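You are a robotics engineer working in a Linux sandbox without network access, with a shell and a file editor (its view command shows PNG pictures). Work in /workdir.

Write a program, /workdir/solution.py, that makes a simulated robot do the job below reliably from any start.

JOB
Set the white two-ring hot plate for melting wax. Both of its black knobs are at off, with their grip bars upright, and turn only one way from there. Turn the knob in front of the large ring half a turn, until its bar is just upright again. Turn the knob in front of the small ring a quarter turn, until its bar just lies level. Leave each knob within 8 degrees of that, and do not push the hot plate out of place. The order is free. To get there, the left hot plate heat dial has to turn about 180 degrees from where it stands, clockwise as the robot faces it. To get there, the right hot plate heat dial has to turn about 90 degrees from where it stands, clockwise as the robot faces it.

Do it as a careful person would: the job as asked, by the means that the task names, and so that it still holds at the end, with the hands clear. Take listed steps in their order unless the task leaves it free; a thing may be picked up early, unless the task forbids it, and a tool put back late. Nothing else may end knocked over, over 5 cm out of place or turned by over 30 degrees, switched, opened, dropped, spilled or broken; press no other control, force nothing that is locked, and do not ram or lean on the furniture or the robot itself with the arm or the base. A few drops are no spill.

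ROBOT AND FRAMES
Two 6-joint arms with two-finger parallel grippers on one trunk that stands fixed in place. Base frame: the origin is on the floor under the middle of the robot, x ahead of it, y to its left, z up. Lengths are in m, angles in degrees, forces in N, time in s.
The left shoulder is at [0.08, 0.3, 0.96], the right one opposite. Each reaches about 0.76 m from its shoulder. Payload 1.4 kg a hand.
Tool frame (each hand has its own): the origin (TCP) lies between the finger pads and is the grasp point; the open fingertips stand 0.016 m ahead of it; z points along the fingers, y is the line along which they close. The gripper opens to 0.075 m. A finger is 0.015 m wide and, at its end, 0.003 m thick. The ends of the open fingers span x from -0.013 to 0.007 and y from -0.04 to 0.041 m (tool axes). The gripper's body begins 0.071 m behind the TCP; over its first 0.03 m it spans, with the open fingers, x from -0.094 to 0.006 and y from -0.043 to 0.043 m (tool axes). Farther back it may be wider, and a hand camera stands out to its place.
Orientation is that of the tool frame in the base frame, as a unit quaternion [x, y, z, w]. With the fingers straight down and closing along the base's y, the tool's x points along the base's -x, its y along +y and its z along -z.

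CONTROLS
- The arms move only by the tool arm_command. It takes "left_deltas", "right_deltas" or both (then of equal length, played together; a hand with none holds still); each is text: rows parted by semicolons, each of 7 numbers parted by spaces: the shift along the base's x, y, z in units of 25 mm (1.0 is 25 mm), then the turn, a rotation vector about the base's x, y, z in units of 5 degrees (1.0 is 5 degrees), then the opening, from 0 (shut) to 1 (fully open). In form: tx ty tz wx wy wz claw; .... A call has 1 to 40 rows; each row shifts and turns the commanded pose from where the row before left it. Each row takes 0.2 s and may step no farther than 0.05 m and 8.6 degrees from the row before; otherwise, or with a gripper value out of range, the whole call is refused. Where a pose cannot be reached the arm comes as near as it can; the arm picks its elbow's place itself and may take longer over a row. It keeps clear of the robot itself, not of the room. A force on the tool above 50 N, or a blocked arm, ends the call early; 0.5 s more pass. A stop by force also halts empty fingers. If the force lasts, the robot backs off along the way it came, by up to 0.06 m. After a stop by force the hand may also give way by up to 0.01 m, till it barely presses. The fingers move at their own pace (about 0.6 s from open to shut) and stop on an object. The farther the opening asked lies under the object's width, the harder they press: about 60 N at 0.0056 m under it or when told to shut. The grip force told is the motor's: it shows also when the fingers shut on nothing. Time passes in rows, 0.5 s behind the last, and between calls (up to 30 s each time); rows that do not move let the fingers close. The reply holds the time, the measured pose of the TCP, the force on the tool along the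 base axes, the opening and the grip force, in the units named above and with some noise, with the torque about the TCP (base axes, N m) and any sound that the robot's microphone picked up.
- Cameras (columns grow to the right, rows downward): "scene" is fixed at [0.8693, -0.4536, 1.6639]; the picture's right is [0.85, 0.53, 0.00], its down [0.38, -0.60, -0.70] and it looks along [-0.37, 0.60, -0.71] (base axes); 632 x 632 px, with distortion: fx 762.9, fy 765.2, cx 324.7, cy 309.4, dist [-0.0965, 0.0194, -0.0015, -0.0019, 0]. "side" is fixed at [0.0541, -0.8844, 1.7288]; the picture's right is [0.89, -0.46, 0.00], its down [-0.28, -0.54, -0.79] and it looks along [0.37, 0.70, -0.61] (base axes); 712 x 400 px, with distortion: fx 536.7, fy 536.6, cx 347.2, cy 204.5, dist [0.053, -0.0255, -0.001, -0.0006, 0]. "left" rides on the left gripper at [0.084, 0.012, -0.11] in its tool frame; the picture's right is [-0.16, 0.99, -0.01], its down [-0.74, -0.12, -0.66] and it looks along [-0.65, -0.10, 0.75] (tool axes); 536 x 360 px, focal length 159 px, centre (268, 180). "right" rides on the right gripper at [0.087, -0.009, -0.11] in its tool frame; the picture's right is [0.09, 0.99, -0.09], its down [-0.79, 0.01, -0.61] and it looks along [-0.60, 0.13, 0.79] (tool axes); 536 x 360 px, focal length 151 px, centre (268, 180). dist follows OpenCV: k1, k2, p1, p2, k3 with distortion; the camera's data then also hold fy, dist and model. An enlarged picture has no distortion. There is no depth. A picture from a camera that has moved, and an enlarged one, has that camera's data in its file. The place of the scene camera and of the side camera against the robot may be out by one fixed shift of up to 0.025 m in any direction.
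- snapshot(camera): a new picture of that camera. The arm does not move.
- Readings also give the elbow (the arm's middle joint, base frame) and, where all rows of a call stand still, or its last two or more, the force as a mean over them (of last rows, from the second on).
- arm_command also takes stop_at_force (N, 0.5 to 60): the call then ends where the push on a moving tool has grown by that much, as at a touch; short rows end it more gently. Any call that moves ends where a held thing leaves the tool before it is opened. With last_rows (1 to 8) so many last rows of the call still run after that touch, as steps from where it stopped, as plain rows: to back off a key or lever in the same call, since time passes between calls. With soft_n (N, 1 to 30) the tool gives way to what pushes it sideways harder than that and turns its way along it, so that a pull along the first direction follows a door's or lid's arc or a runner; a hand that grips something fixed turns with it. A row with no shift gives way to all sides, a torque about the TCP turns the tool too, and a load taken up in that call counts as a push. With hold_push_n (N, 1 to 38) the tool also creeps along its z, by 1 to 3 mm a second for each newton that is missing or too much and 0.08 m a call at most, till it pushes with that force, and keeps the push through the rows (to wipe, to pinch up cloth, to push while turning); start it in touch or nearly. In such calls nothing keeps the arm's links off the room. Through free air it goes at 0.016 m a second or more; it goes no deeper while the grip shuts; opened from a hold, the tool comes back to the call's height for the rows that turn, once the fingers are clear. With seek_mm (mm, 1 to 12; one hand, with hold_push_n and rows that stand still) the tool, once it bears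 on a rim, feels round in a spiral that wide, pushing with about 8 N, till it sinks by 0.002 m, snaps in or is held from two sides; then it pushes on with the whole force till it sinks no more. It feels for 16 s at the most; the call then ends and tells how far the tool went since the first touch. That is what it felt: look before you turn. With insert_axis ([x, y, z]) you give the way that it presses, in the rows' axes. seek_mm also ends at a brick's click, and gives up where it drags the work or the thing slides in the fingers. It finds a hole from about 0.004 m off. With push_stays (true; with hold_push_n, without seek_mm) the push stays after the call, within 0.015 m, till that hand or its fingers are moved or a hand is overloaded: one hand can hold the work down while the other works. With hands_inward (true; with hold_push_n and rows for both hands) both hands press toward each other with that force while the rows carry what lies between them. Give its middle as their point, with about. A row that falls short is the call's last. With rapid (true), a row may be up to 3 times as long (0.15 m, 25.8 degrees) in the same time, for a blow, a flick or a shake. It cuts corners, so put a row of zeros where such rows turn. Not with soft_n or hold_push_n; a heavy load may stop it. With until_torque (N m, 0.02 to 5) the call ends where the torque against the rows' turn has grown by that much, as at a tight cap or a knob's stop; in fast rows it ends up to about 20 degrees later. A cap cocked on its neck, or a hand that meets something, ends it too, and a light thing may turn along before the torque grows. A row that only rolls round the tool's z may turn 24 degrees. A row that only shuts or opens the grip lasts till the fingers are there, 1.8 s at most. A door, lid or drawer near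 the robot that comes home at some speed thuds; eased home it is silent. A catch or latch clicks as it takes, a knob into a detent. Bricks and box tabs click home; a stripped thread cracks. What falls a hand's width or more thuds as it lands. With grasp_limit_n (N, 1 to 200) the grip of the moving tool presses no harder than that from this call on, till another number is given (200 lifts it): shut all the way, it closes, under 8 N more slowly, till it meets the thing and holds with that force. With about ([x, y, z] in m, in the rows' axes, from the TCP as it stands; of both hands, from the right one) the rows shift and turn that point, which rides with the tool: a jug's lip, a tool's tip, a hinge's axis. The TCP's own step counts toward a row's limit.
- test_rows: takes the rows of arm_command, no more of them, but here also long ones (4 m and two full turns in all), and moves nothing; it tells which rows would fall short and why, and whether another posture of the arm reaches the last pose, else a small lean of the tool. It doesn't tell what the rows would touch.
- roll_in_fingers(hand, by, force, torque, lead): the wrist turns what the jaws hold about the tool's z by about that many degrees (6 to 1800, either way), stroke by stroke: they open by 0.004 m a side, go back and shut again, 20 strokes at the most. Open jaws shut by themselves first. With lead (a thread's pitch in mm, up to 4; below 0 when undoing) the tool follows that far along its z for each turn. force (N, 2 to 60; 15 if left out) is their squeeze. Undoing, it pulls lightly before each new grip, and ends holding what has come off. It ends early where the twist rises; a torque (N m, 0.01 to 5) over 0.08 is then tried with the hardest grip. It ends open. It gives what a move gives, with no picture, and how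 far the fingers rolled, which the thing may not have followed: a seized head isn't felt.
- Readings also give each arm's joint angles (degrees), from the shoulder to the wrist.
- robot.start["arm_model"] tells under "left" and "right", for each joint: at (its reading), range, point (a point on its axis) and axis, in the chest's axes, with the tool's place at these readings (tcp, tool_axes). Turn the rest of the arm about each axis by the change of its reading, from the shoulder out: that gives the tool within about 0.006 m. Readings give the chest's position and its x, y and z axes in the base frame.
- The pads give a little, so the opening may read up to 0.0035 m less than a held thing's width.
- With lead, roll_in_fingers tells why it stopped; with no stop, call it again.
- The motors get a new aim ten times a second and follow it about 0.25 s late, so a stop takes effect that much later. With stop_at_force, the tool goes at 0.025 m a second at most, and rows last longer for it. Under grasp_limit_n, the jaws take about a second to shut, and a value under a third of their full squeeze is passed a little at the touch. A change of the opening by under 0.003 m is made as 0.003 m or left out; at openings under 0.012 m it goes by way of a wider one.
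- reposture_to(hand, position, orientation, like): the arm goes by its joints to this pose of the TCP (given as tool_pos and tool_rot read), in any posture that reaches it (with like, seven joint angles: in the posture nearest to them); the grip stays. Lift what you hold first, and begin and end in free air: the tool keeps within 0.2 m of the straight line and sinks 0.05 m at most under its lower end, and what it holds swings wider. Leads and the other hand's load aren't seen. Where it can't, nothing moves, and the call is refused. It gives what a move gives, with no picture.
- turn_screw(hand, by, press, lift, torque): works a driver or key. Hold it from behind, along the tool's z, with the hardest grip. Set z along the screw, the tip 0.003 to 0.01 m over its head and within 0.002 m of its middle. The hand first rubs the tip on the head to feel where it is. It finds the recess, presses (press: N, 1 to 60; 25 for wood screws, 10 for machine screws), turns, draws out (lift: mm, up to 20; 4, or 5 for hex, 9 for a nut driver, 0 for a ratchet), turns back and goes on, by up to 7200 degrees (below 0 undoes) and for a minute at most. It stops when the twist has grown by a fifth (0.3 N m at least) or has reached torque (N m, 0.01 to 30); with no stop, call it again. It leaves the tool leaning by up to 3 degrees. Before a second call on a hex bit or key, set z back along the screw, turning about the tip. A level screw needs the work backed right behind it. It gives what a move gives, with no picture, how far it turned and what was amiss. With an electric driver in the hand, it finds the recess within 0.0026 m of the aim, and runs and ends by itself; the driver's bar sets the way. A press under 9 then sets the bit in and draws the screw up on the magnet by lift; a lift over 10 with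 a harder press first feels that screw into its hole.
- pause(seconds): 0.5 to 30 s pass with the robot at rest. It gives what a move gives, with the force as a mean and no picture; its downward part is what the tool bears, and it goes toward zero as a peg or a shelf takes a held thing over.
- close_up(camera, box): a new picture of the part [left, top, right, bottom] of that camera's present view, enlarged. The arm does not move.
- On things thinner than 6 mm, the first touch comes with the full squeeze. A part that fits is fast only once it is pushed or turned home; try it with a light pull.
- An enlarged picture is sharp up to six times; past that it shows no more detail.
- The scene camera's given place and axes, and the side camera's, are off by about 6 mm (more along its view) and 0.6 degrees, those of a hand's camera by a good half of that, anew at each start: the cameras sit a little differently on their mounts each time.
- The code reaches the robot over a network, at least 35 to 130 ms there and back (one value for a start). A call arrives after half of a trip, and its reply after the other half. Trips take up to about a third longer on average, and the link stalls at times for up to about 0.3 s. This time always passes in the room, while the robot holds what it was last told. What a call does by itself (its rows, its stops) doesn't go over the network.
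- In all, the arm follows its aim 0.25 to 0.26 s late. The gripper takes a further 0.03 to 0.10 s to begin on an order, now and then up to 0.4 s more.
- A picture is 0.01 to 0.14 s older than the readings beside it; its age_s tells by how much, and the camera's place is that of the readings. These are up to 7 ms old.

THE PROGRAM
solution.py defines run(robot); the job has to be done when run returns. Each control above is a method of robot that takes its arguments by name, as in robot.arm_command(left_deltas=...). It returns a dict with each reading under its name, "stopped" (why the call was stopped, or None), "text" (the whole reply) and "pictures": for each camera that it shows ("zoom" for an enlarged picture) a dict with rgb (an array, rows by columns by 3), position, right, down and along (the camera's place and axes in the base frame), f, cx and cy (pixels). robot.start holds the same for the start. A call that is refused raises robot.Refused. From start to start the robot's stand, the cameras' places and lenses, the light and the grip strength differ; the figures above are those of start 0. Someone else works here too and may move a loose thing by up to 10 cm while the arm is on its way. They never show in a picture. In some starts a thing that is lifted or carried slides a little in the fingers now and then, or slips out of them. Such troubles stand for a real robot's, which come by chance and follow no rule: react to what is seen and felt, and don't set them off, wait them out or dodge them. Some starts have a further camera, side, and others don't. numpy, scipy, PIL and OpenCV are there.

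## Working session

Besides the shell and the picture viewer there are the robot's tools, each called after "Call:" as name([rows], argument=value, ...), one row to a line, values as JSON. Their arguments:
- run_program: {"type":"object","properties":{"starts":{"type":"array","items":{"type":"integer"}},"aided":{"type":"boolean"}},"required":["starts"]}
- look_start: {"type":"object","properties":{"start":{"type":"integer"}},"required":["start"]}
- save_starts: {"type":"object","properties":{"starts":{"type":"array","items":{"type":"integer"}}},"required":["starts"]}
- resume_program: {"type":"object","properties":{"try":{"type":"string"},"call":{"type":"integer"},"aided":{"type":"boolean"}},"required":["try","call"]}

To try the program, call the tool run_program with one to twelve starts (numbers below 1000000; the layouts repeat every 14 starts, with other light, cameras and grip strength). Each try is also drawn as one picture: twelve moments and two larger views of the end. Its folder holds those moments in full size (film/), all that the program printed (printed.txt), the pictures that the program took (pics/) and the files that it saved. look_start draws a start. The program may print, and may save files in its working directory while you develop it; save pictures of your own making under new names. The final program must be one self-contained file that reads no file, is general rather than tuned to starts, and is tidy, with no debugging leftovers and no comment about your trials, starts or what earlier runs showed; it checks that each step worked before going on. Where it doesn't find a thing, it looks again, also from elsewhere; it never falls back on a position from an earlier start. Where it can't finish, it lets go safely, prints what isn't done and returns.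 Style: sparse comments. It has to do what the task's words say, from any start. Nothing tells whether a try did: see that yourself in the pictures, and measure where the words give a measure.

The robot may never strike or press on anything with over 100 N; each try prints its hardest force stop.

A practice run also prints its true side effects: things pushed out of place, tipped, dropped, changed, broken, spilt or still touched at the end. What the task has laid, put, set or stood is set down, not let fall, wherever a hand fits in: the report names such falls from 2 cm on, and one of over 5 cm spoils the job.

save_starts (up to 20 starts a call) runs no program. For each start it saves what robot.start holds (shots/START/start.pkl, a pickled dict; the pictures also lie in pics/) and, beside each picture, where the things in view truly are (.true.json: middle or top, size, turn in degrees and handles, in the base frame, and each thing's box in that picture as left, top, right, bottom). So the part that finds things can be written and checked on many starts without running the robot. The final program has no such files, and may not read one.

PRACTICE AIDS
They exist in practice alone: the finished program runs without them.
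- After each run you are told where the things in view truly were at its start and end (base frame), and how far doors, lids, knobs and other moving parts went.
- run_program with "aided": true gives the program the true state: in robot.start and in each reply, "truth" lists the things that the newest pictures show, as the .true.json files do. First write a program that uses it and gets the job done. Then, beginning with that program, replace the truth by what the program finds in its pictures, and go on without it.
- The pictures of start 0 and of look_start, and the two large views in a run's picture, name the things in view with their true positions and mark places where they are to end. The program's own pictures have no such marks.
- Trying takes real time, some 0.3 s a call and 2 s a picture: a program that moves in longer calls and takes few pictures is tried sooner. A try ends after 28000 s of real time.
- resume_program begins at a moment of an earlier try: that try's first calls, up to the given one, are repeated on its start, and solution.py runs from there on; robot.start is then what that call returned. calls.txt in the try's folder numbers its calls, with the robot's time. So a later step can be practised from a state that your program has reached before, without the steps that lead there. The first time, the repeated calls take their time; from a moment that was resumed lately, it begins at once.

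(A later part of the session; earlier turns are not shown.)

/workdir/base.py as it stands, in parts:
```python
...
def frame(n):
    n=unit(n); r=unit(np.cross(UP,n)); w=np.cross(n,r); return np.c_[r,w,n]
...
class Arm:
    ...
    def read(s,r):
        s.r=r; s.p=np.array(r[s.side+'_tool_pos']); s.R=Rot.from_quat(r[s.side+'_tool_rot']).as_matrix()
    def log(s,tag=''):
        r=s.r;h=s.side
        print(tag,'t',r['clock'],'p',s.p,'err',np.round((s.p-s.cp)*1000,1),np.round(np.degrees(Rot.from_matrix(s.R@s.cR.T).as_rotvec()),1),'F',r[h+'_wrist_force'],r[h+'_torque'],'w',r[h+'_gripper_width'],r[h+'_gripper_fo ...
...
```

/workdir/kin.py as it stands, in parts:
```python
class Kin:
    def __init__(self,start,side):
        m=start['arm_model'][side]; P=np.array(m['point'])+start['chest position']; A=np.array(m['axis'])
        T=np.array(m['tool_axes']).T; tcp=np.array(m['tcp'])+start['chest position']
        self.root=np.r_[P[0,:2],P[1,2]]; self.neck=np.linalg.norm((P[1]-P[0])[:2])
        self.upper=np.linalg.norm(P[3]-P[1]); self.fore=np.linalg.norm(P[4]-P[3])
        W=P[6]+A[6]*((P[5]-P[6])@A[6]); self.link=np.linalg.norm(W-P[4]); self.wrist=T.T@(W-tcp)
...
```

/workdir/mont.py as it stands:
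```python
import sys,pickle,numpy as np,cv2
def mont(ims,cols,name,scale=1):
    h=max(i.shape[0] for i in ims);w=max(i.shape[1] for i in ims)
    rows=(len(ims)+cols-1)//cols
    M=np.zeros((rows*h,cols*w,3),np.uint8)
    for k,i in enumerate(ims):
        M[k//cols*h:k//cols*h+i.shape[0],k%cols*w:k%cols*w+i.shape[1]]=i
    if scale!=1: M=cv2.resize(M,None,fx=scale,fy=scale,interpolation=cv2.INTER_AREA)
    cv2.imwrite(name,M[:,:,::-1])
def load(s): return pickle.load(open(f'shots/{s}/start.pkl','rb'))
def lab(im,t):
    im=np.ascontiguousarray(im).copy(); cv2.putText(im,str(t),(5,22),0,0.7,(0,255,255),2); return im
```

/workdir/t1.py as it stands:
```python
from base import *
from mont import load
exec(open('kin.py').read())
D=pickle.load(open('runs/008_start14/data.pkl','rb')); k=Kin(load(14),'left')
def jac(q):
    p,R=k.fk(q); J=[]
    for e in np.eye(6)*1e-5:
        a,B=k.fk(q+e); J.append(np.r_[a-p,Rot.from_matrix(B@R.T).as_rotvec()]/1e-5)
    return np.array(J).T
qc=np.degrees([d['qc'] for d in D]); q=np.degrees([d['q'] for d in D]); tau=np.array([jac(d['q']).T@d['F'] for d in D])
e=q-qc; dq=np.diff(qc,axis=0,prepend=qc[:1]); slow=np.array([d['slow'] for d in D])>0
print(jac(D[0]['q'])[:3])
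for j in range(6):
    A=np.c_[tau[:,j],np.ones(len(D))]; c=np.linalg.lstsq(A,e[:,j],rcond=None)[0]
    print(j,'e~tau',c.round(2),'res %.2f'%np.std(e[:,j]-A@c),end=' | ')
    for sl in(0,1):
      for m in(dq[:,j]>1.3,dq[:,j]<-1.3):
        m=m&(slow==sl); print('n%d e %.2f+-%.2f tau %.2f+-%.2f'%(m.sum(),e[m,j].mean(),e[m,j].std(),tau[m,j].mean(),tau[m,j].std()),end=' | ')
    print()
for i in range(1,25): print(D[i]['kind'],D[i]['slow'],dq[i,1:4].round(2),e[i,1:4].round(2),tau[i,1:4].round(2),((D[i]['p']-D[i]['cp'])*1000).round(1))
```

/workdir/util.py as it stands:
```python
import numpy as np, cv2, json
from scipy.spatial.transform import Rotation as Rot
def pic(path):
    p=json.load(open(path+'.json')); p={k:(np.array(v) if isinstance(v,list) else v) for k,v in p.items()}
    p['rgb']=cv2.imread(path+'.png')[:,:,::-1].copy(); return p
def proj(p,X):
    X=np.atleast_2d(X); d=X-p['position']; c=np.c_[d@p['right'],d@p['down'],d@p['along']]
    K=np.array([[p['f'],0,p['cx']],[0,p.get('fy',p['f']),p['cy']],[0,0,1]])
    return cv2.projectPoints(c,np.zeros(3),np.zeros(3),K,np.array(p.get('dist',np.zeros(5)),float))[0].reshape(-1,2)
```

```bash
cd /workdir; python3 t1.py
```

```text
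[[ 0.1019  0.0394 -0.1714 -0.1857 -0.0199 -0.0001]
 [ 0.567  -0.0085  0.0371  0.0402 -0.1646  0.044 ]
 [ 0.     -0.5557 -0.4035 -0.1516 -0.0134 -0.0002]]
0 e~tau [ 0.19 -0.27] res 0.18 | n7 e -0.45+-0.04 tau -0.29+-0.36 | n6 e 0.01+-0.06 tau 0.35+-0.62 | n11 e -0.48+-0.11 tau -0.37+-0.63 | n8 e -0.01+-0.06 tau 0.58+-0.44 | 
1 e~tau [-0.56 -0.08] res 0.61 | n6 e -1.27+-0.27 tau 0.85+-0.37 | n7 e 0.45+-0.14 tau -0.16+-0.35 | n15 e -1.03+-0.34 tau 0.54+-0.62 | n16 e 0.50+-0.30 tau -0.39+-0.29 | 
2 e~tau [0.36 0.33] res 0.60 | n12 e -0.18+-0.48 tau -1.22+-0.47 | n13 e 1.07+-0.66 tau 1.37+-0.60 | n20 e -0.18+-0.53 tau -1.45+-0.37 | n19 e 0.93+-0.67 tau 1.69+-0.49 | 
3 e~tau [-0.28  0.06] res 0.63 | n12 e -0.43+-0.48 tau 0.79+-0.89 | n5 e 0.37+-0.32 tau -0.79+-0.85 | n13 e -0.40+-0.55 tau 1.22+-0.77 | n21 e 0.69+-0.67 tau -0.93+-0.56 | 
4 e~tau [-0.01  0.12] res 0.32 | n7 e -0.06+-0.16 tau 0.06+-0.16 | n5 e 0.34+-0.10 tau -0.19+-0.13 | n10 e -0.17+-0.14 tau 0.04+-0.16 | n7 e 0.53+-0.25 tau -0.22+-0.12 | 
5 e~tau [ 0.9  -0.04] res 0.35 | n4 e -0.40+-0.19 tau 0.04+-0.02 | n8 e 0.29+-0.12 tau -0.03+-0.04 | n8 e -0.61+-0.35 tau 0.04+-0.05 | n10 e 0.23+-0.14 tau -0.01+-0.04 | 
0 1 [ 3.34 -3.19  0.92] [-0.68  0.16  0.45] [0.75 1.97 1.6 ] [-2.2 -0.2  4.1]
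1 1 [ 3.82 -8.4   4.46] [-0.57 -0.15  0.21] [0.87 1.88 1.59] [-1.1 -1.7  6.1]
0 1 [-4.31  5.21 -2.4 ] [ 0.89 -0.89  0.78] [ 0.07 -0.81 -0.9 ] [ 0.  -2.9 -4.7]
1 1 [-9.62 18.77 -9.13] [ 1.09 -0.88  0.65] [-0.29 -1.56 -1.26] [ 1.2 -1.2 -5.7]
0 1 [ 0.32 -0.63  0.59] [ 0.68 -0.08  0.26] [0.71 0.43 0.11] [-0.2  0.2 -6.5]
0 0 [-0.59  1.2  -1.16] [ 0.86 -0.7   0.55] [-0.9  -2.23 -1.62] [ 0.3 -3.8 -4.6]
1 0 [ 1.11 -3.83  2.72] [-0.02  0.16  0.04] [0.55 1.23 0.88] [-1.3 -3.1 -1.1]
0 1 [-0.91  2.22 -2.29] [ 0.71 -0.75  0.67] [-0.46 -1.53 -1.17] [ 0.2 -3.2 -3.2]
1 1 [ 11.65 -18.73   7.09] [-0.99  0.81 -0.46] [0.64 1.68 1.43] [-1.9 -2.9  5.5]
2 1 [-0.08 -0.11  0.19] [-0.89  0.8  -0.55] [0.9  1.8  1.44] [-1.5 -2.7  4.8]
2 1 [ 0.27 -0.4   0.13] [-0.87  0.58 -0.4 ] [1.14 2.22 1.78] [-1.3 -2.3  5.8]
0 1 [-1.04  2.79 -2.69] [ 0.06 -0.34  0.44] [-0.31 -0.67 -0.55] [-0.9 -3.3  0.5]
2 1 [ 0.89 -1.86  0.99] [-0.83  1.13 -0.6 ] [0.78 1.66 1.34] [-2.4 -3.3  1.9]
2 0 [-0.16 -0.63  0.81] [-0.65  1.27 -0.82] [1.   1.43 1.  ] [-1.8 -3.5 -0.3]
0 0 [ 3.76 -8.73  7.5 ] [-1.22  1.41 -0.83] [1.29 2.13 1.76] [-1.7 -0.8  4.8]
1 1 [-12.2   24.35 -12.06] [ 0.97 -0.87  1.02] [-0.31 -1.42 -1.17] [-0.1 -0.3 -5.9]
2 0 [ 0.15 -0.55  0.39] [ 0.86 -0.37  0.65] [0.42 0.22 0.05] [-0.7 -0.9 -7.3]
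2 0 [-0.28  0.96 -0.67] [ 0.96 -0.89  0.8 ] [-0.67 -1.81 -1.4 ] [ 0.8 -0.4 -5. ]
2 0 [-0.28  0.55 -0.28] [ 1.12 -1.    0.86] [-0.84 -1.91 -1.38] [ 1.  -0.8 -5.9]
2 0 [ 0.62  0.03 -0.68] [ 0.53 -0.77  1.04] [-0.81 -1.59 -1.1 ] [-0.8 -1.3 -2.3]
1 1 [ 10.67 -23.04  12.41] [-0.77  0.08  0.25] [1.11 1.96 1.64] [-1.7  0.1  6.5]
0 0 [-0.87  1.69 -1.28] [-0.11 -0.77  0.62] [-0.76 -1.03 -0.77] [-1.1 -4.7  4.9]
2 1 [-0.7   0.77 -0.05] [ 0.4  -0.38  0.37] [-0.68 -1.48 -1.28] [-0.5 -3.2 -2.4]
2 1 [ 1.27 -1.9   0.61] [-0.56  0.56  0.24] [1.27 1.75 1.34] [-3.4 -3.7  1.1]
```

```bash
cd /workdir; cat >> t1.py <<'E'
print('-----')
from scipy.optimize import least_squares
J=np.array([jac(d['q'])[:3] for d in D]); E=np.array([d['p']-d['cp'] for d in D])*1000; kind=np.array([d['kind'] for d in D])
def res(x):
    s=np.zeros(6); out=[]
    for i in range(len(D)):
        s=np.clip(s+dq[i]/(abs(x[:6])*x[6]+1e-3),-1,1); out.append(E[i]+1000*J[i]@np.radians(x[:6]*s)-x[7:10])
    return np.array(out)[2:]
x0=np.r_[.24,.8,.58,.5,.3,.4,1,0,0,0]
r=least_squares(lambda x:np.r_[res(x).ravel(),(x-x0)[:6]*10],x0); R=res(r.x)
print(r.x,E.std(0),R.std(0),[R[kind[2:]==k].std(0) for k in range(3)],[R[slow[2:]==k].std(0) for k in range(2)],abs(R).max(0))
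print(R[:,2].round(0)); print(R[:,1].round(0))
E
python3 t1.py | sed -n '/-----/,$p'
```

```text
-----
[ 0.2334  0.7741  0.437   0.3001  0.2266  0.4413  1.2034 -1.7946 -2.6724  0.0293] [1.2665 1.5567 5.1648] [0.8203 0.8616 1.2982] [array([0.8832, 0.8227, 1.625 ]), array([0.8378, 0.9023, 1.0455]), array([0.7656, 0.8533, 1.2301])] [array([0.7833, 0.7678, 1.446 ]), array([0.8416, 0.9213, 1.1679])] [2.2532 2.1786 4.5111]
[ 1.  1. -1. -2.  0. -0.  0. -0. -0.  0. -1. -2. -3. -1. -1. -1.  0. -1. -2.  1.  2.  1. -2. -1.  0.  0. -2. -2.  3.  0.  3. -1. -1. -1.  0. -0. -0. -0. -1.
  1.  1.  0.  1.  1. -1. -1.  1. -0. -0.  1.  1.  1.  0.  2.  0. -1. -0.  0. -0.  0.  1. -1.  1.  1.  1.  3. -1.  3. -1. -1.  0. -0. -2. -1.  0.  0.  1.  5.
 -2. -3. -0.  1.  2.  0.  2.  2.  1.  1. -0. -0.  2. -1.  1.  1.  0.  0.  1. -1. -2. -0.  0. -3.  0. -0. -0. -1. -0. -0. -1.  1.  1. -1. -1. -1. -1. -1. -1.
 -1.]
[ 2.  1.  1.  2.  0.  0.  1.  1.  1.  1.  1.  1.  1.  0.  1.  1.  1.  1.  2.  1. -1. -0. -0. -0.  0.  1.  0. -0.  0.  1.  1.  1.  1.  0.  1.  1.  0.  0.  0.
  1.  1.  1.  0.  1.  1.  1.  0.  1.  1.  0. -0.  1.  0.  0.  0.  0.  0.  0.  0. -0.  0.  0. -1. -1. -0. -1. -1. -1. -0.  0.  1. -0.  2.  0. -0. -0. -2. -1.
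 -1. -1. -1. -1. -1. -0. -0. -0. -2. -1. -1. -1. -1. -1. -0. -0. -2.  0.  0. -0. -1. -1. -1. -1. -1.  0.  0. -1. -1. -1. -1. -1. -1. -1. -1. -1. -1. -1. -1.
 -2.]
```

```bash
cd /workdir; mkdir -p src; cat > src/a_head.py <<'E'
"""Sets the two knobs of the hot plate.

The knobs sit too low for the hand to roll round their axis. So a hand takes each
knob by its rim from obliquely above and turns it in short strokes, while the hand's
camera measures where the knob is and where its pointer stands.
"""
from collections import namedtuple

import cv2
import numpy as np
from scipy import ndimage
from scipy.optimize import least_squares
from scipy.spatial.transform import Rotation

UP = np.array([0.0, 0.0, 1.0])
GOALS = {"left": 180.0, "right": 90.0}

# The hot plate in a knob's frame: x right, y up along the panel, z out of the panel.
PANEL_TILT = np.radians(10.4)
KNOB_SPACING = 0.230
KNOB_HEIGHT = 0.041
RIM = np.array([[0.018, 0.001], [0.0167, 0.011]])  # radius and depth at its foot and front
POINTER = np.array([0.0099, 0.0052, 0.0012, 0.022])  # middle's radius, half length, half width, depth
NUMERALS = np.array([[0.0, 0.028], [0.0263, 0.0096], [0.018, -0.0214], [-0.014, -0.0242]])
PANEL_FOOT = -0.031

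# The gripper in the tool frame.
STROKE = 0.075


class Failed(Exception):
    pass


class Pose(namedtuple("Pose", "p R")):
    def __matmul__(self, other):
        return Pose(self.p + self.R @ other.p, self.R @ other.R)

    def inverse(self):
        return Pose(-self.R.T @ self.p, self.R.T)

    def apply(self, points):
        return np.asarray(points) @ self.R.T + self.p

    def shifted(self, by):
        return Pose(self.p + by, self.R)


def unit(v):
    return v / np.linalg.norm(v, axis=-1, keepdims=True)


def turn(vector):
    return Rotation.from_rotvec(vector).as_matrix()


def turn_between(a, b):
    return Rotation.from_matrix(b.R @ a.R.T).as_rotvec()


def points(x, y, z):
    return np.stack(np.broadcast_arrays(x, y, z), axis=-1).astype(float)


def clockwise(degrees):
    return turn([0, 0, -np.radians(degrees)])


E
cat > src/b_vision.py <<'E'
# ---------------------------------------------------------------- seeing

class View:
    def __init__(self, picture, offset=0.0):
        axes = np.column_stack([picture[k] for k in ("right", "down", "along")])
        self.pose = Pose(np.asarray(picture["position"]) + offset, axes)
        self.f = picture["f"]
        self.centre = np.array([picture["cx"], picture["cy"]]) - 0.5
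        self.raw = picture["rgb"].astype(np.float32) @ np.float32([0.35, 0.45, 0.2])
        self.grey = cv2.GaussianBlur(self.raw, (0, 0), 0.8)

    def project(self, places):
        c = (places - self.pose.p) @ self.pose.R
        return self.f * c[..., :2] / np.maximum(c[..., 2:], 1e-4) + self.centre

    def ray(self, pixels):
        xy = (np.asarray(pixels) - self.centre) / self.f
        return unit(points(xy[..., 0], xy[..., 1], 1) @ self.pose.R.T)

    def sample(self, places):
        """Brightness at these places; nan outside the picture."""
        uv = self.project(places)
        return ndimage.map_coordinates(self.grey, [uv[..., 1], uv[..., 0]], order=1, cval=np.nan)

    def tone(self, places):
        return np.log(self.sample(places) + 8)

    def edges(self, places, normals, reach):
        """The sharpest step from dark to light along each normal, and whether it is a clear one."""
        steps = np.arange(-reach - 6e-4, reach + 6e-4, 1e-4)
        profile = self.sample(places[:, None] + steps[:, None] * normals[:, None])
        slope = np.nan_to_num(ndimage.gaussian_filter1d(profile, 1.5, axis=1, order=1))
        i, k = np.arange(len(places)), 6 + slope[:, 6:-6].argmax(axis=1)
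        a, b, c = slope[i, k - 1], slope[i, k], slope[i, k + 1]
        at = steps[k] + 5e-5 * np.clip((c - a) / np.maximum(2 * b - a - c, 1e-6), -1, 1)
        clear = (b >= np.maximum(a, c)) & (profile[i, k + 5] > 1.2 * profile[i, k - 5] + 3)
        return places + at[:, None] * normals, clear


def centre_on_rim(view, knob):
    """Moves the knob's frame onto the best dark disc near it."""
    cell, span, pad = 0.0006, 60, 38
    axis = np.arange(-span - pad, span + pad + 1) * cell
    tone = view.tone(knob.apply(points(axis, axis[:, None], 0.005)))
    around = np.arange(40) * np.pi / 20
    spokes = np.column_stack([np.sin(around), np.cos(around)])

    def shifted(by):
        i, j = pad + np.round(by / cell).astype(int)
        return tone[i:i + 2 * span + 1, j:j + 2 * span + 1]

    scales = np.arange(0.84, 1.19, 0.02)
    score = np.array([
        np.mean([np.nan_to_num(np.clip(shifted(s * (r + 0.001)) - shifted(s * (r - 0.001)), -0.3, 0.7))
                 for s in spokes], axis=0) for r in scales * RIM[0, 0]])
    score = ndimage.gaussian_filter(score, 1, mode="nearest")
    k, i, j = np.unravel_index(score.argmax(), score.shape)
    if score[k, i, j] < 0.2:
        return None
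    seen = knob.apply([axis[pad + j], axis[pad + i], 0.005])
    return Pose(view.pose.p + (seen - view.pose.p) / scales[k] - 0.005 * knob.R[:, 2], knob.R)


def find_pointer(view, knob):
    """Angle of the white stripe on the bar, and its offset from where the knob's frame puts it."""
    middle, length, _, depth = POINTER
    stations = middle + length * np.array([-1.3, -0.8, -0.4, 0, 0.4, 0.8])
    probe = points(np.array([-24, -6, 0, 6, 24]) * 1e-4, stations[:, None], depth)
    axis = np.arange(-8, 9) * 0.0005
    offsets = points(axis, axis[:, None], 0).reshape(-1, 3)
    angles = np.arange(-40, 250, 3.0)
    score = []
    for angle in angles:
        tone = view.tone(knob.apply(probe @ clockwise(angle).T + offsets[:, None, None]))
        stripe = tone[:, 1:, 1:4].min(axis=2)
        sides = stripe - tone[:, 1:, ::4].max(axis=2)
        score.append((sides.mean(axis=1) + sides.min(axis=1) + stripe[:, 0] - tone[:, 0, 2]) / 3)
    score = np.nan_to_num(score)
    i, j = np.unravel_index(score.argmax(), score.shape)
    return (angles[i], offsets[j]) if score[i, j] > 0.15 else None


def rim_outline(view, knob):
    around = np.arange(48) * np.pi / 24
    spokes = points(np.cos(around), np.sin(around), 0)
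    eye = knob.inverse().apply(view.pose.p)
    (foot, low), (front, high) = RIM
    front_shows = (spokes @ eye - foot) * (high - low) < (front - foot) * (eye[2] - low)
    radius, depth = RIM[front_shows.astype(int)].T
    return spokes * radius[:, None] + points(0, 0, depth), spokes


def pointer_outline():
    middle, length, width, depth = POINTER
    along, across = middle + length * np.linspace(-0.8, 0.8, 9), width * np.linspace(-0.4, 0.4, 3)
    sides = [(points(s * width, along, depth), [-s, 0, 0]) for s in (-1, 1)]
    sides += [(points(across, middle + s * length, depth), [0, -s, 0]) for s in (-1, 1)]
    return np.vstack([p for p, _ in sides]), np.vstack([np.tile(n, (len(p), 1)) for p, n in sides])


def find_numerals(view, knob):
    axis = np.arange(-45, 46) * 2e-4
    found = {}
    for number, (x, y) in enumerate(NUMERALS):
        patch = knob.apply(points(x + axis, y + axis[:, None], 0))
        grey = np.nan_to_num(view.sample(patch))
        ground = ndimage.grey_closing(grey, size=11)
        ink = (ground - grey) / (ground + 8)
        labels, _ = ndimage.label(ink > 0.2, np.ones((3, 3)))
        for label, box in enumerate(ndimage.find_objects(labels), 1):
            tall, wide = (s.stop - s.start for s in box)
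            if 19 <= tall <= 30 and 10 <= wide <= 23:
                i, j = ndimage.center_of_mass(ink * (labels == label))
                if np.hypot(i - 45, j - 45) < 22:
                    found[number] = knob.apply([x + (j - 45) * 2e-4, y + (i - 45) * 2e-4, 0])
    return found


def match_marks(view, knob, angle, offset, reach):
    """For rim, pointer, panel foot and numerals: model points, normals and where they are seen."""
    def match(model, normals, frame, how_far):
        seen, clear = view.edges(frame.apply(model), normals @ frame.R.T, how_far)
        return model[clear], normals[clear], seen[clear]

    along = np.linspace(-0.06, 0.06, 31)
    numerals = find_numerals(view, knob)
    return [match(*rim_outline(view, knob), knob, reach),
            match(*pointer_outline(), knob @ Pose(offset, clockwise(angle)), 0.0008),
            match(points(along, PANEL_FOOT, 0), points(0 * along, 1, 0), knob, 2 * reach),
            (np.repeat(points(*NUMERALS[list(numerals)].T, 0), 2, axis=0),
             np.tile(np.eye(3)[:2], (len(numerals), 1)),
             np.repeat(np.reshape(list(numerals.values()), (-1, 3)), 2, axis=0))]


def mark_errors(view, marks, knob, angle):
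    errors = []
    for (model, normals, seen), spin in zip(marks, (0, angle, 0, 0)):
        back = Pose(knob.p, knob.R @ clockwise(spin)).inverse()
        eye = back.apply(view.pose.p)
        rays = back.apply(seen) - eye
        hits = eye + rays * (model[:, 2:] - eye[2]) / rays[:, 2:]
        errors.append(((hits - model) * normals).sum(axis=1))
    return errors


def fit_knob(view, guess):
    """The knob's frame and its pointer's angle from a close-up, or None."""
    knob = centre_on_rim(view, guess)
    pointer = find_pointer(view, knob) if knob else None
    if pointer is None:
        return None
    angle, offset = pointer

    def varied(x):
        return Pose(knob.p + x[:3] * 1e-3, turn(np.radians(x[3:6])) @ knob.R), angle + x[6]

    def misfit(x):
        pose, spin = varied(x)
        errors = mark_errors(view, marks, pose, spin)
        robust = [weight * np.arcsinh(e / 1.5e-4) for e, weight in zip(errors, (1, 1, 1, 3))]
        return np.concatenate(robust + [np.degrees(turn_between(guess, pose)) / 4])

    for reach in (0.0015, 0.001, 0.0006):
        marks = match_marks(view, knob, angle, offset, reach)
        knob, angle = varied(least_squares(misfit, np.zeros(7), loss="soft_l1", max_nfev=25).x)
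        offset = np.zeros(3)
    rim, stripe, foot, numerals = (np.sum(abs(e) < 4e-4) for e in mark_errors(view, marks, knob, angle))
    DEBUG.update(marks=marks, counts=(rim, stripe, foot, numerals))  #DBG
    if rim >= 16 and stripe >= 15 and (numerals >= 4 or foot >= 8):
        return knob, angle
    return None


DEBUG = {}  #DBG
E
cat > t2.py <<'E'
import pickle,time
exec(open('src/a_head.py').read()+open('src/b_vision.py').read())
from mont import mont,lab
np.set_printoptions(precision=1,suppress=True,linewidth=160)
def draw(pic,v,t):
    im=(255*(pic['rgb']/255.)**0.6).astype(np.uint8)
    for m,c in zip(DEBUG.get('marks',[]),((0,255,0),(255,0,0),(0,255,255),(255,0,255))):
        for u in v.project(m[2]): cv2.circle(im,tuple(np.round(u).astype(int)),2,c,-1)
    return lab(im,t)
if __name__=='__main__':
  ims=[]
  for s in (3,4,5,9):
    d=pickle.load(open(f'runs/004_start{s}/data.pkl','rb'))
    for e in d['D']:
        if e['tag']=='look': continue
        g=Pose(d['P'][e['tag'][0]],d['F']); v=View(e['zoom'][0]); t=time.time(); DEBUG.clear()
        r=fit_knob(v,g); ims.append(draw(e['zoom'][0],v,f"{s} {e['tag']}"))
        if r is None: print(s,e['tag'],'FAIL',DEBUG.get('counts')); continue
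        print(s,e['tag'],(r[0].p-g.p)*1000,np.degrees(turn_between(g,r[0])),'ang %.1f'%r[1],np.array(DEBUG['counts']),np.array([np.median(abs(x))*1e5 for x in mark_errors(v,DEBUG['marks'],*r) if len(x)]),'%.2fs'%(time.time()-t))
  mont(ims[::3][:9],3,'v/m1.png',0.9)
E
python3 t2.py
```

```text
3 (0, 0.08, 0) FAIL (np.int64(39), np.int64(24), np.int64(3), np.int64(3))
3 (0, 0.045, 0) FAIL (np.int64(32), np.int64(24), np.int64(6), np.int64(2))
3 (0, 0.045, -20) [7.8 0.4 7.7] [-0.4  3.2  2.7] ang 0.3 [32 21  4  4] [14.9  6.3 48.  51.2] 0.25s
3 (0, 0.045, 40) [ 8.  -5.4  7.1] [-3.4  3.1  1.5] ang 2.0 [29 24 25  1] [ 16.8   3.1   2.4 143.2] 0.20s
3 (1, 0.08, 45) FAIL (np.int64(35), np.int64(24), np.int64(3), np.int64(3))
3 (1, 0.045, 45) FAIL (np.int64(36), np.int64(21), np.int64(2), np.int64(3))
3 (1, 0.045, 55) FAIL (np.int64(33), np.int64(21), np.int64(0), np.int64(2))
4 (0, 0.08, 0) FAIL (np.int64(41), np.int64(24), np.int64(0), np.int64(3))
4 (0, 0.045, 0) FAIL (np.int64(39), np.int64(24), np.int64(4), np.int64(3))
4 (0, 0.045, -20) FAIL (np.int64(39), np.int64(21), np.int64(0), np.int64(3))
4 (0, 0.045, 40) FAIL (np.int64(41), np.int64(24), np.int64(7), np.int64(2))
4 (1, 0.08, 45) FAIL (np.int64(37), np.int64(24), np.int64(0), np.int64(2))
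4 (1, 0.045, 45) FAIL (np.int64(26), np.int64(21), np.int64(0), np.int64(3))
4 (1, 0.045, 55) FAIL (np.int64(43), np.int64(14), np.int64(0), np.int64(3))
5 (0, 0.08, 0) FAIL (np.int64(38), np.int64(24), np.int64(0), np.int64(3))
5 (0, 0.045, 0) FAIL (np.int64(34), np.int64(24), np.int64(0), np.int64(3))
5 (0, 0.045, -20) FAIL (np.int64(35), np.int64(16), np.int64(0), np.int64(3))
5 (0, 0.045, 40) FAIL (np.int64(39), np.int64(14), np.int64(1), np.int64(3))
5 (1, 0.08, 45) FAIL (np.int64(41), np.int64(24), np.int64(0), np.int64(3))
5 (1, 0.045, 45) FAIL (np.int64(34), np.int64(21), np.int64(0), np.int64(3))
5 (1, 0.045, 55) FAIL (np.int64(41), np.int64(16), np.int64(0), np.int64(2))
9 (0, 0.08, 0) FAIL (np.int64(35), np.int64(24), np.int64(0), np.int64(3))
9 (0, 0.045, 0) FAIL (np.int64(38), np.int64(16), np.int64(0), np.int64(3))
9 (0, 0.045, -20) [-1.8  5.5  9.8] [ 0.  -3.5 -0.8] ang -1.4 [39 16  0  4] [ 7.4  4.6 39.5] 0.21s
9 (0, 0.045, 40) FAIL (np.int64(40), np.int64(16), np.int64(5), np.int64(3))
9 (1, 0.08, 45) [ 24.7  -2.5 -24.1] [-0.   9.3 -0.7] ang 0.1 [39 18  0  4] [ 6.8  4.8 41.1] 0.22s
9 (1, 0.045, 45) FAIL (np.int64(36), np.int64(14), np.int64(0), np.int64(2))
9 (1, 0.045, 55) FAIL (np.int64(32), np.int64(24), np.int64(0), np.int64(2))
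```

```bash
cd /workdir; cat > t3.py <<'E'
exec(open('t2.py').read().split("if __name__")[0])
from util import pic
np.set_printoptions(precision=2)
# rectified views: panel plane, hand camera; and side profile plane from the fixed cameras
ims=[]
def rect(v,rgb,P):
    uv=v.project(P).astype(np.float32); im=cv2.remap(rgb,uv[...,0],uv[...,1],cv2.INTER_CUBIC); im=(255*(im/255.)**0.55).astype(np.uint8)
    im[::50]=(0,255,0); im[:,::50]=(0,255,0); return im
for s in(4,9):
    d=pickle.load(open(f'runs/004_start{s}/data.pkl','rb')); e=d['D'][1]; v=View(e['zoom'][0]); k=centre_on_rim(v,Pose(d['P'][0],d['F']))
    ax=np.arange(-400,400)*1e-4; ims.append(rect(v,e['zoom'][0]['rgb'],k.apply(points(ax,-ax[:,None],0))))
mont(ims,2,'v/m1.png',0.9)
ims=[]
for f in('002_start15/pics/002_zoom','002_start6/pics/002_zoom'):
    p=pic('runs/'+f); im=(255*(p['rgb']/255.)**0.5).astype(np.uint8)[0:450,50:500]; im=cv2.resize(im,None,fx=1.6,fy=1.6); ims.append(im)
mont(ims,2,'v/m2.png')
E
python3 t3.py
```

```text
(no output)
```

View /workdir/v/m1.png

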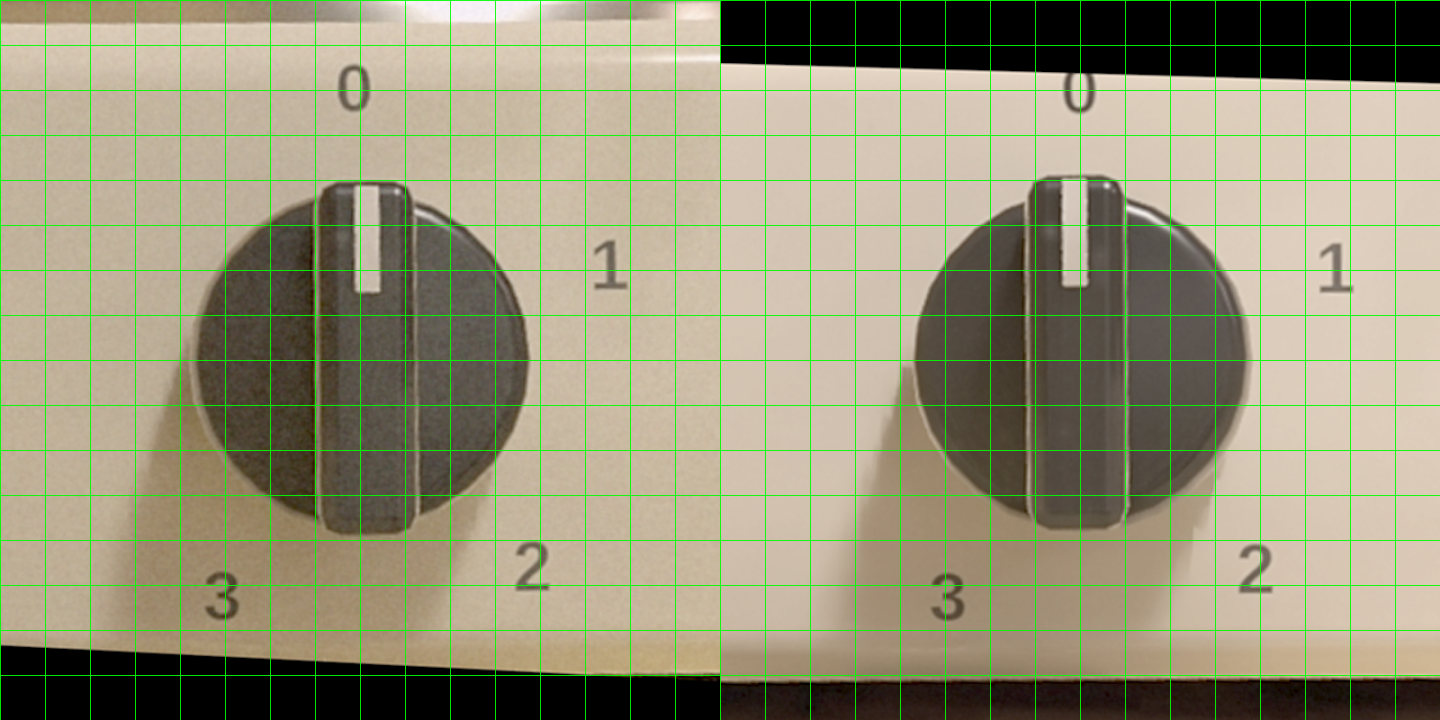

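```bash
cd /workdir; python3 - <<'E'
import re
s=open('src/a_head.py').read()
s=re.sub(r'NUMERALS = .*','NUMERALS = np.array([[0.0, 0.030], [0.0284, 0.0099], [0.0193, -0.023], [-0.0147, -0.026]])',s)
s=s.replace('PANEL_FOOT = -0.031','PANEL_FOOT = -0.0355').replace('[0.0099, 0.0052, 0.0012, 0.022]','[0.0115, 0.0053, 0.00125, 0.022]').replace('[0.0167, 0.011]','[0.0173, 0.011]')
open('src/a_head.py','w').write(s)
s=open('src/b_vision.py').read()
s=s.replace("    sides += [(points(across, middle + s * length, depth), [0, -s, 0]) for s in (-1, 1)]\n","    sides.append((points(across, middle - length, depth), [0, 1, 0]))\n").replace("np.linspace(-0.4, 0.4, 3)","np.linspace(-0.5, 0.5, 5)")
open('src/b_vision.py','w').write(s)
E
python3 t2.py | head -30
cat > t3.py <<'E'
exec(open('t2.py').read().split("if __name__")[0])
from scipy.sparse import lil_matrix
np.set_printoptions(precision=2)
O=[]
for s in (3,4,5,9):
    d=pickle.load(open(f'runs/004_start{s}/data.pkl','rb'))
    for e in d['D']:
        if e['tag']=='look':
            if not e['zoom']: continue
            out=[]
            for i in(0,1):
                v=View(e['zoom'][i]); best=None
                for du in(-.03,0,.03):
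                  for dv in(-.03,0,.03):
                    r=fit_knob(v,Pose(d['P'][i]+[0,du,dv],d['F']))
                    if r and (best is None or sum(DEBUG['counts'])>best[0]): best=(sum(DEBUG['counts']),r,DEBUG['counts'])
                if best: out.append(best[1][0].p); print(s,i,np.array(best[2]),(best[1][0].p-d['P'][i])*1000,np.linalg.norm(best[1][0].p-v.pose.p)/np.linalg.norm(d['P'][i]-v.pose.p))
            if len(out)==2: print('spacing',np.linalg.norm(out[0]-out[1]))
            continue
        g=Pose(d['P'][e['tag'][0]],d['F']); v=View(e['zoom'][0]); r=fit_knob(v,g)
        if r: O.append((v,DEBUG['marks'],r[0],g))
def setg(x):
    global PANEL_FOOT
    RIM[0,0],RIM[1,0],RIM[1,1]=x[:3]*1e-3; NUMERALS[1:]=x[3:9].reshape(3,2)*1e-3; PANEL_FOOT=x[9]*1e-3
x0=np.r_[RIM[0,0],RIM[1],NUMERALS[1:].ravel(),PANEL_FOOT,0,0,0]*1e3; N0=NUMERALS.copy(); ng=len(x0)
def res(x):
    setg(x); out=[]
    for i,(v,m,k,g) in enumerate(O):
        y=x[ng+6*i:ng+6*i+6]; k=Pose(k.p+y[:3]*1e-3,turn(np.radians(y[3:]))@k.R)
        P,S=rim_outline(v,k); idx=(m[0][1]@S.T).argmax(1)
        nid=np.linalg.norm(m[3][0][:,None,:2]-N0,axis=2).argmin(1) if len(m[3][0]) else []
        mm=[(P[idx],*m[0][1:]),(m[1][0]+np.array([0,x[10],x[11]])*1e-3-m[1][1]*[x[12]*1e-3,0,0],*m[1][1:]),(points(m[2][0][:,0],PANEL_FOOT,0),*m[2][1:]),(points(*NUMERALS[nid].T,0),*m[3][1:])]
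        out+=[w*np.arcsinh(e/1.5e-4) for e,w in zip(mark_errors(v,mm,k,0),(1,1,1,3))]+[np.degrees(turn_between(g,k))/4]
    return np.concatenate(out)
r=least_squares(res,np.r_[x0,np.zeros(6*len(O))],loss='soft_l1',max_nfev=15)
print(x0,r.x[:ng],np.sqrt(np.diag(np.linalg.inv(r.jac.T@r.jac)))[:ng]*0.4,sep='\n')
E
time python3 t3.py
```

```text
3 (0, 0.08, 0) [21.   4.3  9.1] [-0.9 -2.2  6.8] ang -4.0 [39 23 31  6] [12.7 10.3  1.6 38. ] 0.21s
3 (0, 0.045, 0) [16.   0.8  8.5] [-1.  -3.   6.2] ang -2.0 [26 23 31  4] [23.9  6.3  1.5 29.8] 0.20s
3 (0, 0.045, -20) [16.3  1.   7.4] [-0.8 -2.2  6.2] ang -2.4 [31 23 30  4] [20.8  7.2  2.  30.1] 0.20s
3 (0, 0.045, 40) FAIL (np.int64(33), np.int64(23), np.int64(3), np.int64(1))
3 (1, 0.08, 45) [15.8 19.9 26.6] [-0.9 -3.8  0.5] ang -0.3 [26 23 26  8] [13.5  1.6  1.2  3.1] 0.20s
3 (1, 0.045, 45) [14.7 15.4 24.2] [-0.8 -4.4  0.9] ang -0.6 [37 23 22  8] [11.3  2.5  3.5  4.4] 0.17s
3 (1, 0.045, 55) [12.2 13.1 27.4] [-0.8 -3.5  1.4] ang -1.0 [29 23 15  6] [14.4  3.2  0.8  6.4] 0.18s
4 (0, 0.08, 0) [ 16.2   4.3 -11.5] [0.4 2.  3.8] ang -3.1 [42 23  6  8] [15.5  9.9  8.4  1.4] 0.19s
4 (0, 0.045, 0) [13.1  4.3 -9.8] [0.2 1.1 3.8] ang -3.3 [38 21  8  7] [ 9.6 16.7 10.8  2. ] 0.23s
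4 (0, 0.045, -20) [10.5  3.9 -9.3] [ 0.3 -0.8  1.4] ang -1.2 [39 18 11  5] [ 3.8  5.6 17.3 25.1] 0.18s
4 (0, 0.045, 40) [13.3  0.2 -7.8] [ 0.1 -0.   3.6] ang -1.5 [30 23 10  6] [13.6  6.7 38.1  3.3] 0.19s
4 (1, 0.08, 45) [ 23.9  -6.2 -11.4] [1.6 3.6 0.8] ang -1.8 [37 23 19  8] [14.6  6.7  1.8  2.4] 0.19s
4 (1, 0.045, 45) [23.2 -9.4 -9.5] [1.6 3.6 0.7] ang -0.8 [32 23 17  7] [15.2  5.2  1.5 10. ] 0.19s
4 (1, 0.045, 55) [22.4 -9.7 -8.5] [1.9 4.6 1.4] ang -1.2 [28 23 19  6] [14.1  4.5  3.   4.4] 0.20s
5 (0, 0.08, 0) [25.2  2.8  0.4] [ 0.2  0.  -0.2] ang -0.6 [32 23 31  8] [24.4  2.4  3.4  5.8] 0.17s
5 (0, 0.045, 0) [22.6  3.8  0.7] [ 0.1 -0.  -0.3] ang -0.7 [21 23 31  7] [18.8  3.7  2.3  9. ] 0.18s
5 (0, 0.045, -20) [22.   4.4  0.6] [-0.1 -0.3 -0.8] ang -0.4 [24 23 29  6] [25.8  2.   2.5 10.5] 0.18s
5 (0, 0.045, 40) [22.2 -2.5  1.1] [ 0.7 -0.4  1.1] ang -2.3 [30 23 24  5] [14.4  6.3  3.  21.3] 0.19s
5 (1, 0.08, 45) [ 15.6   3.1 -11. ] [-0.5 -1.7  3. ] ang -2.2 [41 18 11  6] [ 7.4  8.2  7.7 23.9] 0.20s
5 (1, 0.045, 45) [14.3 -0.9 -9.4] [-0.6 -1.8  3.3] ang -2.1 [37 18 12  6] [ 6.7  8.6 19.1 16.8] 0.18s
5 (1, 0.045, 55) [17.  -0.8 -8.3] [-0.1  1.5  2.7] ang -1.0 [32 23 18  5] [19.3  2.8  3.  13.5] 0.21s
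9 (0, 0.08, 0) [12.2  3.4  8.7] [-0.6 -0.3 -1.1] ang 0.5 [31 23 30  8] [16.2  1.7  4.7  5.1] 0.19s
9 (0, 0.045, 0) [8.6 4.5 8.2] [-0.6 -0.5 -1.2] ang -0.1 [25 23 30  7] [31.3  1.8  3.3  7.8] 0.17s
9 (0, 0.045, -20) [7.6 5.6 8.9] [-0.7  0.1 -1.8] ang 0.3 [30 23 27  7] [11.   2.8  4.2  5.3] 0.17s
9 (0, 0.045, 40) [ 8.4 -3.1  7.8] [-0.3 -1.5  0.2] ang -1.3 [29 23 24  4] [10.8  5.4  2.8 38.9] 0.19s
9 (1, 0.08, 45) [ 30.7  -2.4 -25.6] [0.4 1.3 0.1] ang -0.9 [29 16 11  6] [18.8  6.2  4.1  5.9] 0.18s
9 (1, 0.045, 45) [ 28.2  -6.2 -21.3] [ 0.7  0.2 -0. ] ang -1.0 [37 16 13  3] [ 6.7  6.4  1.8 42.9] 0.18s
9 (1, 0.045, 55) [ 32.2  -5.9 -20.8] [1.1 5.7 0.9] ang -1.2 [32 23 15  7] [20.   3.5  2.6  7.6] 0.19s
3 1 [25 19  4  4] [41.88 -5.31 18.72] 1.0809986322856322
4 0 [39 23 31  1] [ 25.11   8.98 -25.48] 1.0774797425382816
5 0 [35 23 31  2] [38.13  1.64 -8.83] 1.09369983973083
9 0 [38 23 31  2] [27.65 -4.55  2.5 ] 1.055644570717088
[ 18.   17.3  11.   28.4   9.9  19.3 -23.  -14.7 -26.  -35.5   0.    0.    0. ]
[ 17.45  17.64  11.43  28.15   9.8   19.15 -23.49 -15.17 -26.27 -35.51   0.53   3.43  -0.05]
[0.04 0.02 0.13 0.03 0.01 0.03 0.05 0.02 0.06 0.07 0.04 0.26 0.  ]
real	0m33.352s
user	0m35.080s
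sys	0m0.096s
```

```bash
cd /workdir; cat > setg.py <<'E'
import re,numpy as np
def write(R,H,P,N,foot):
    s=open('src/a_head.py').read()
    s=re.sub(r'RIM(_RADIUS, RIM_DEPTH)? = .*','RIM_RADIUS, RIM_DEPTH = %.4f, %.4f'%(R,H),s)
    s=re.sub(r'POINTER = np.array\(.*?\)','POINTER = np.array(%s)'%np.round(P,5).tolist(),s)
    s=re.sub(r'NUMERALS = .*','NUMERALS = np.array(%s)'%np.round(N,4).tolist(),s)
    s=re.sub(r'PANEL_FOOT = .*','PANEL_FOOT = %.4f'%foot,s)
    open('src/a_head.py','w').write(s)
E
python3 - <<'E'
from setg import *
k=0.93e-3
write(17.6*k,11.4*k,np.array([12.03,5.3,1.3,25.4])*k,np.array([[0,30],[28.15,9.8],[19.15,-23.49],[-15.17,-26.27]])*k,-35.51*k)
s=open('src/b_vision.py').read()
a=s.index("    (foot, low), (front, high) = RIM"); b=s.index("def pointer_outline")
s=s[:a]+'''    # Seen at a grazing angle the rim's wall mirrors the panel, and its front edge is the outline.
    grazing = (spokes @ eye - RIM_RADIUS) / eye[2]
    sharp = abs(grazing - 0.14) > 0.06
    outline = spokes * RIM_RADIUS + points(0, 0, np.where(grazing < 0.14, RIM_DEPTH, 0.001))
    return outline[sharp], spokes[sharp]


'''+s[b:]
s=s.replace("RIM[0, 0]","RIM_RADIUS").replace("axis[:, None], 0.005)","axis[:, None], RIM_DEPTH)").replace("axis[pad + i], 0.005]","axis[pad + i], RIM_DEPTH]").replace("- 0.005 * knob","- RIM_DEPTH * knob").replace("19 <= tall <= 30 and 10 <= wide <= 23","18 <= tall <= 29 and 10 <= wide <= 23")
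open('src/b_vision.py','w').write(s)
s=open('t3.py').read()
s=s.replace("global PANEL_FOOT","global PANEL_FOOT,RIM_RADIUS,RIM_DEPTH").replace("RIM[0,0],RIM[1,0],RIM[1,1]=x[:3]*1e-3","NUMERALS[0,0],RIM_RADIUS,RIM_DEPTH=x[:3]*1e-3").replace("np.r_[RIM[0,0],RIM[1],","np.r_[NUMERALS[0,0],RIM_RADIUS,RIM_DEPTH,")
s=s.replace("P,S=rim_outline(v,k); idx=(m[0][1]@S.T).argmax(1)","P=m[0][1]*RIM_RADIUS+points(0,0,np.where(m[0][0][:,2]>0.005,RIM_DEPTH,0.001))").replace("P[idx]","P")
s+='''
import sys
from setg import write
if len(sys.argv)>1:
    k=float(sys.argv[1]); x=r.x; setg(x); write(RIM_RADIUS*k,RIM_DEPTH*k,(POINTER+np.array([x[10],0,x[12],x[11]])*1e-3)*k,NUMERALS*k,PANEL_FOOT*k)
'''
open('t3.py','w').write(s)
E
python3 t3.py 1 | tail -3; python3 t3.py 1; python3 t2.py
```

```text
[  0.   16.4  10.6  26.2   9.1  17.8 -21.8 -14.1 -24.4 -33.    0.    0.    0. ]
[ -0.23  16.39  10.22  26.     9.18  17.66 -21.64 -14.08 -24.26 -32.73  -0.1   -0.85  -0.09]
[0.01 0.02 0.1  0.02 0.01 0.02 0.04 0.02 0.05 0.06 0.03 0.21 0.  ]
3 0 [25 23 31  5] [ 1.34  5.81 13.77] 0.9951733220054075
3 1 [18 23 31  4] [18.61  2.53 26.23] 1.0192603370161568
spacing 0.23520133756770756
4 0 [28 23 31  7] [  0.47   8.97 -16.1 ] 1.0146461484141647
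4 1 [19 23  1  6] [ -9.19  12.46 -11.22] 0.9783155730078634
spacing 0.2282093200343311
5 0 [22 23 31  7] [11.42 -0.34  0.9 ] 1.0248338854390324
5 1 [18 23  7  7] [ 1.93 -0.49  2.69] 1.0020936884725518
spacing 0.23082203307550075
9 0 [25 23 31  7] [ 0.13 -6.46 11.29] 0.9907044454017573
9 1 [20 23 15  6] [-7.34 -9.22 16.14] 0.9844104249603262
spacing 0.23308617784897678
[ -0.2  16.4  10.2  26.    9.2  17.7 -21.6 -14.1 -24.3 -32.7   0.    0.    0. ]
[ -0.23  16.38  10.19  25.99   9.2   17.65 -21.63 -14.08 -24.25 -32.71  -0.01  -0.07   0.  ]
[0.01 0.02 0.1  0.02 0.01 0.02 0.04 0.02 0.05 0.06 0.03 0.21 0.  ]
3 (0, 0.08, 0) [ 1.7  3.9 11.4] [-1.5 -3.6  4.5] ang 0.2 [40 23 30  8] [5.5 2.7 1.5 2.7] 0.19s
3 (0, 0.045, 0) [ 0.9  0.8 10. ] [-1.5 -4.   4.6] ang 0.2 [38 23 30  8] [4.7 3.2 1.9 2.9] 0.18s
3 (0, 0.045, -20) [1.4 0.6 9. ] [-1.4 -3.   4.5] ang 0.1 [40 23 29  8] [3.6 2.2 2.6 2.9] 0.18s
3 (0, 0.045, 40) [-2.9 -3.1 10.9] [-2.2 -6.9  4.9] ang -0.4 [31 23 12  6] [ 5.8  3.7 40.5  7.2] 0.23s
3 (1, 0.08, 45) [-1.8 17.1 26.9] [-0.8 -5.2  0.6] ang -0.6 [37 23 25  8] [15.5  3.9  5.4 11.3] 0.21s
3 (1, 0.045, 45) [ 0.4 13.5 24.2] [-1.  -5.5  0.2] ang 0.2 [41 23 21  8] [8.  1.5 7.2 5.1] 0.18s
3 (1, 0.045, 55) [-1.2 12.  26.7] [-1.1 -4.7  0.1] ang 0.4 [42 23 14  6] [ 6.7  1.4 13.   9.4] 0.21s
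4 (0, 0.08, 0) [ 0.5  6.1 -8.4] [-0.2  1.1  0.9] ang 0.5 [43 23  8  8] [3.9 2.4 6.9 2.2] 0.17s
4 (0, 0.045, 0) [ 0.1  5.8 -7.1] [-0.3  0.8  1.1] ang 0.4 [41 23  9  8] [4.  2.1 2.  1.1] 0.17s
4 (0, 0.045, -20) [-0.   5.  -7.6] [-0.5  1.4  0.8] ang 0.4 [39 23 12  8] [4.4 2.8 2.  0.8] 0.17s
4 (0, 0.045, 40) [ 0.4  2.8 -4.3] [-0.3 -0.6  1.6] ang -0.1 [39 23 13  8] [ 6.9  3.4 23.2  3.9] 0.18s
4 (1, 0.08, 45) [ 6.7 -4.4 -8.7] [ 1.1  2.5 -0.6] ang -0.3 [42 23 17  8] [ 7.8  4.  10.7  4.7] 0.20s
4 (1, 0.045, 45) [ 8.2 -7.2 -7.2] [ 1.   2.4 -0.6] ang 0.0 [34 23 17  8] [5.4 2.7 6.5 2.9] 0.17s
4 (1, 0.045, 55) [ 8.1 -7.4 -6.9] [ 1.2  3.4 -0.5] ang 0.3 [41 22 17  6] [ 8.1  3.4 11.4  4.2] 0.19s
5 (0, 0.08, 0) [7.1 2.9 2.8] [ 0.  -0.8 -0.4] ang -1.3 [41 23 31  8] [8.7 5.9 3.6 4.3] 0.18s
5 (0, 0.045, 0) [7.5 3.8 2.7] [-0.1 -1.  -0.8] ang -0.6 [40 23 31  8] [6.6 3.5 1.5 3. ] 0.17s
5 (0, 0.045, -20) [7.  4.1 2.6] [-0.1 -1.2 -0.6] ang -1.3 [37 23 28  8] [8.5 3.3 0.8 3.2] 0.17s
5 (0, 0.045, 40) [ 7.1 -1.1  3.7] [ 0.1 -1.1 -0.7] ang 0.3 [39 23 23  8] [5.  3.3 2.5 4.2] 0.16s
5 (1, 0.08, 45) [ 1.1  3.2 -8.2] [-0.9  0.8  1. ] ang 0.1 [42 23 10  8] [6.3 2.5 0.9 1.4] 0.17s
5 (1, 0.045, 45) [ 2.8 -0.4 -7.1] [-0.9  0.5  0.8] ang 0.7 [38 23 15  8] [8.1 3.3 8.  3. ] 0.18s
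5 (1, 0.045, 55) [ 3.3 -0.  -6.3] [-0.8  1.   0.9] ang 0.7 [38 23 17  6] [5.1 2.2 1.8 2. ] 0.18s
9 (0, 0.08, 0) [-5.4  3.3 10.5] [-0.7 -1.3 -1.3] ang -0.2 [39 23 29  8] [7.8 2.3 2.5 7.3] 0.18s
9 (0, 0.045, 0) [-6.   4.2  9.6] [-0.7 -1.7 -1.3] ang -0.3 [38 23 29  8] [3.2 2.2 1.3 3.5] 0.16s
9 (0, 0.045, -20) [-7.  5. 10.] [-0.7 -1.5 -1.6] ang -0.1 [36 23 25  8] [4.5 3.2 2.2 3. ] 0.17s
9 (0, 0.045, 40) [-6.1 -1.5  9.9] [-0.7 -2.5 -0.9] ang 0.4 [39 23 22  7] [3.1 3.6 4.4 5.7] 0.17s
9 (1, 0.08, 45) [ 13.2  -2.1 -21. ] [ 0.3  3.8 -0.7] ang -0.5 [42 23 11  7] [6.5 4.8 2.1 1.8] 0.17s
9 (1, 0.045, 45) [ 15.5  -5.3 -18.2] [ 0.3  3.7 -1. ] ang 0.4 [37 23 12  6] [6.3 0.9 5.9 1.1] 0.16s
9 (1, 0.045, 55) [ 16.9  -4.9 -17.9] [ 0.6  4.6 -0.8] ang 0.4 [32 23 14  8] [6.2 2.  6.2 2.8] 0.17s
```

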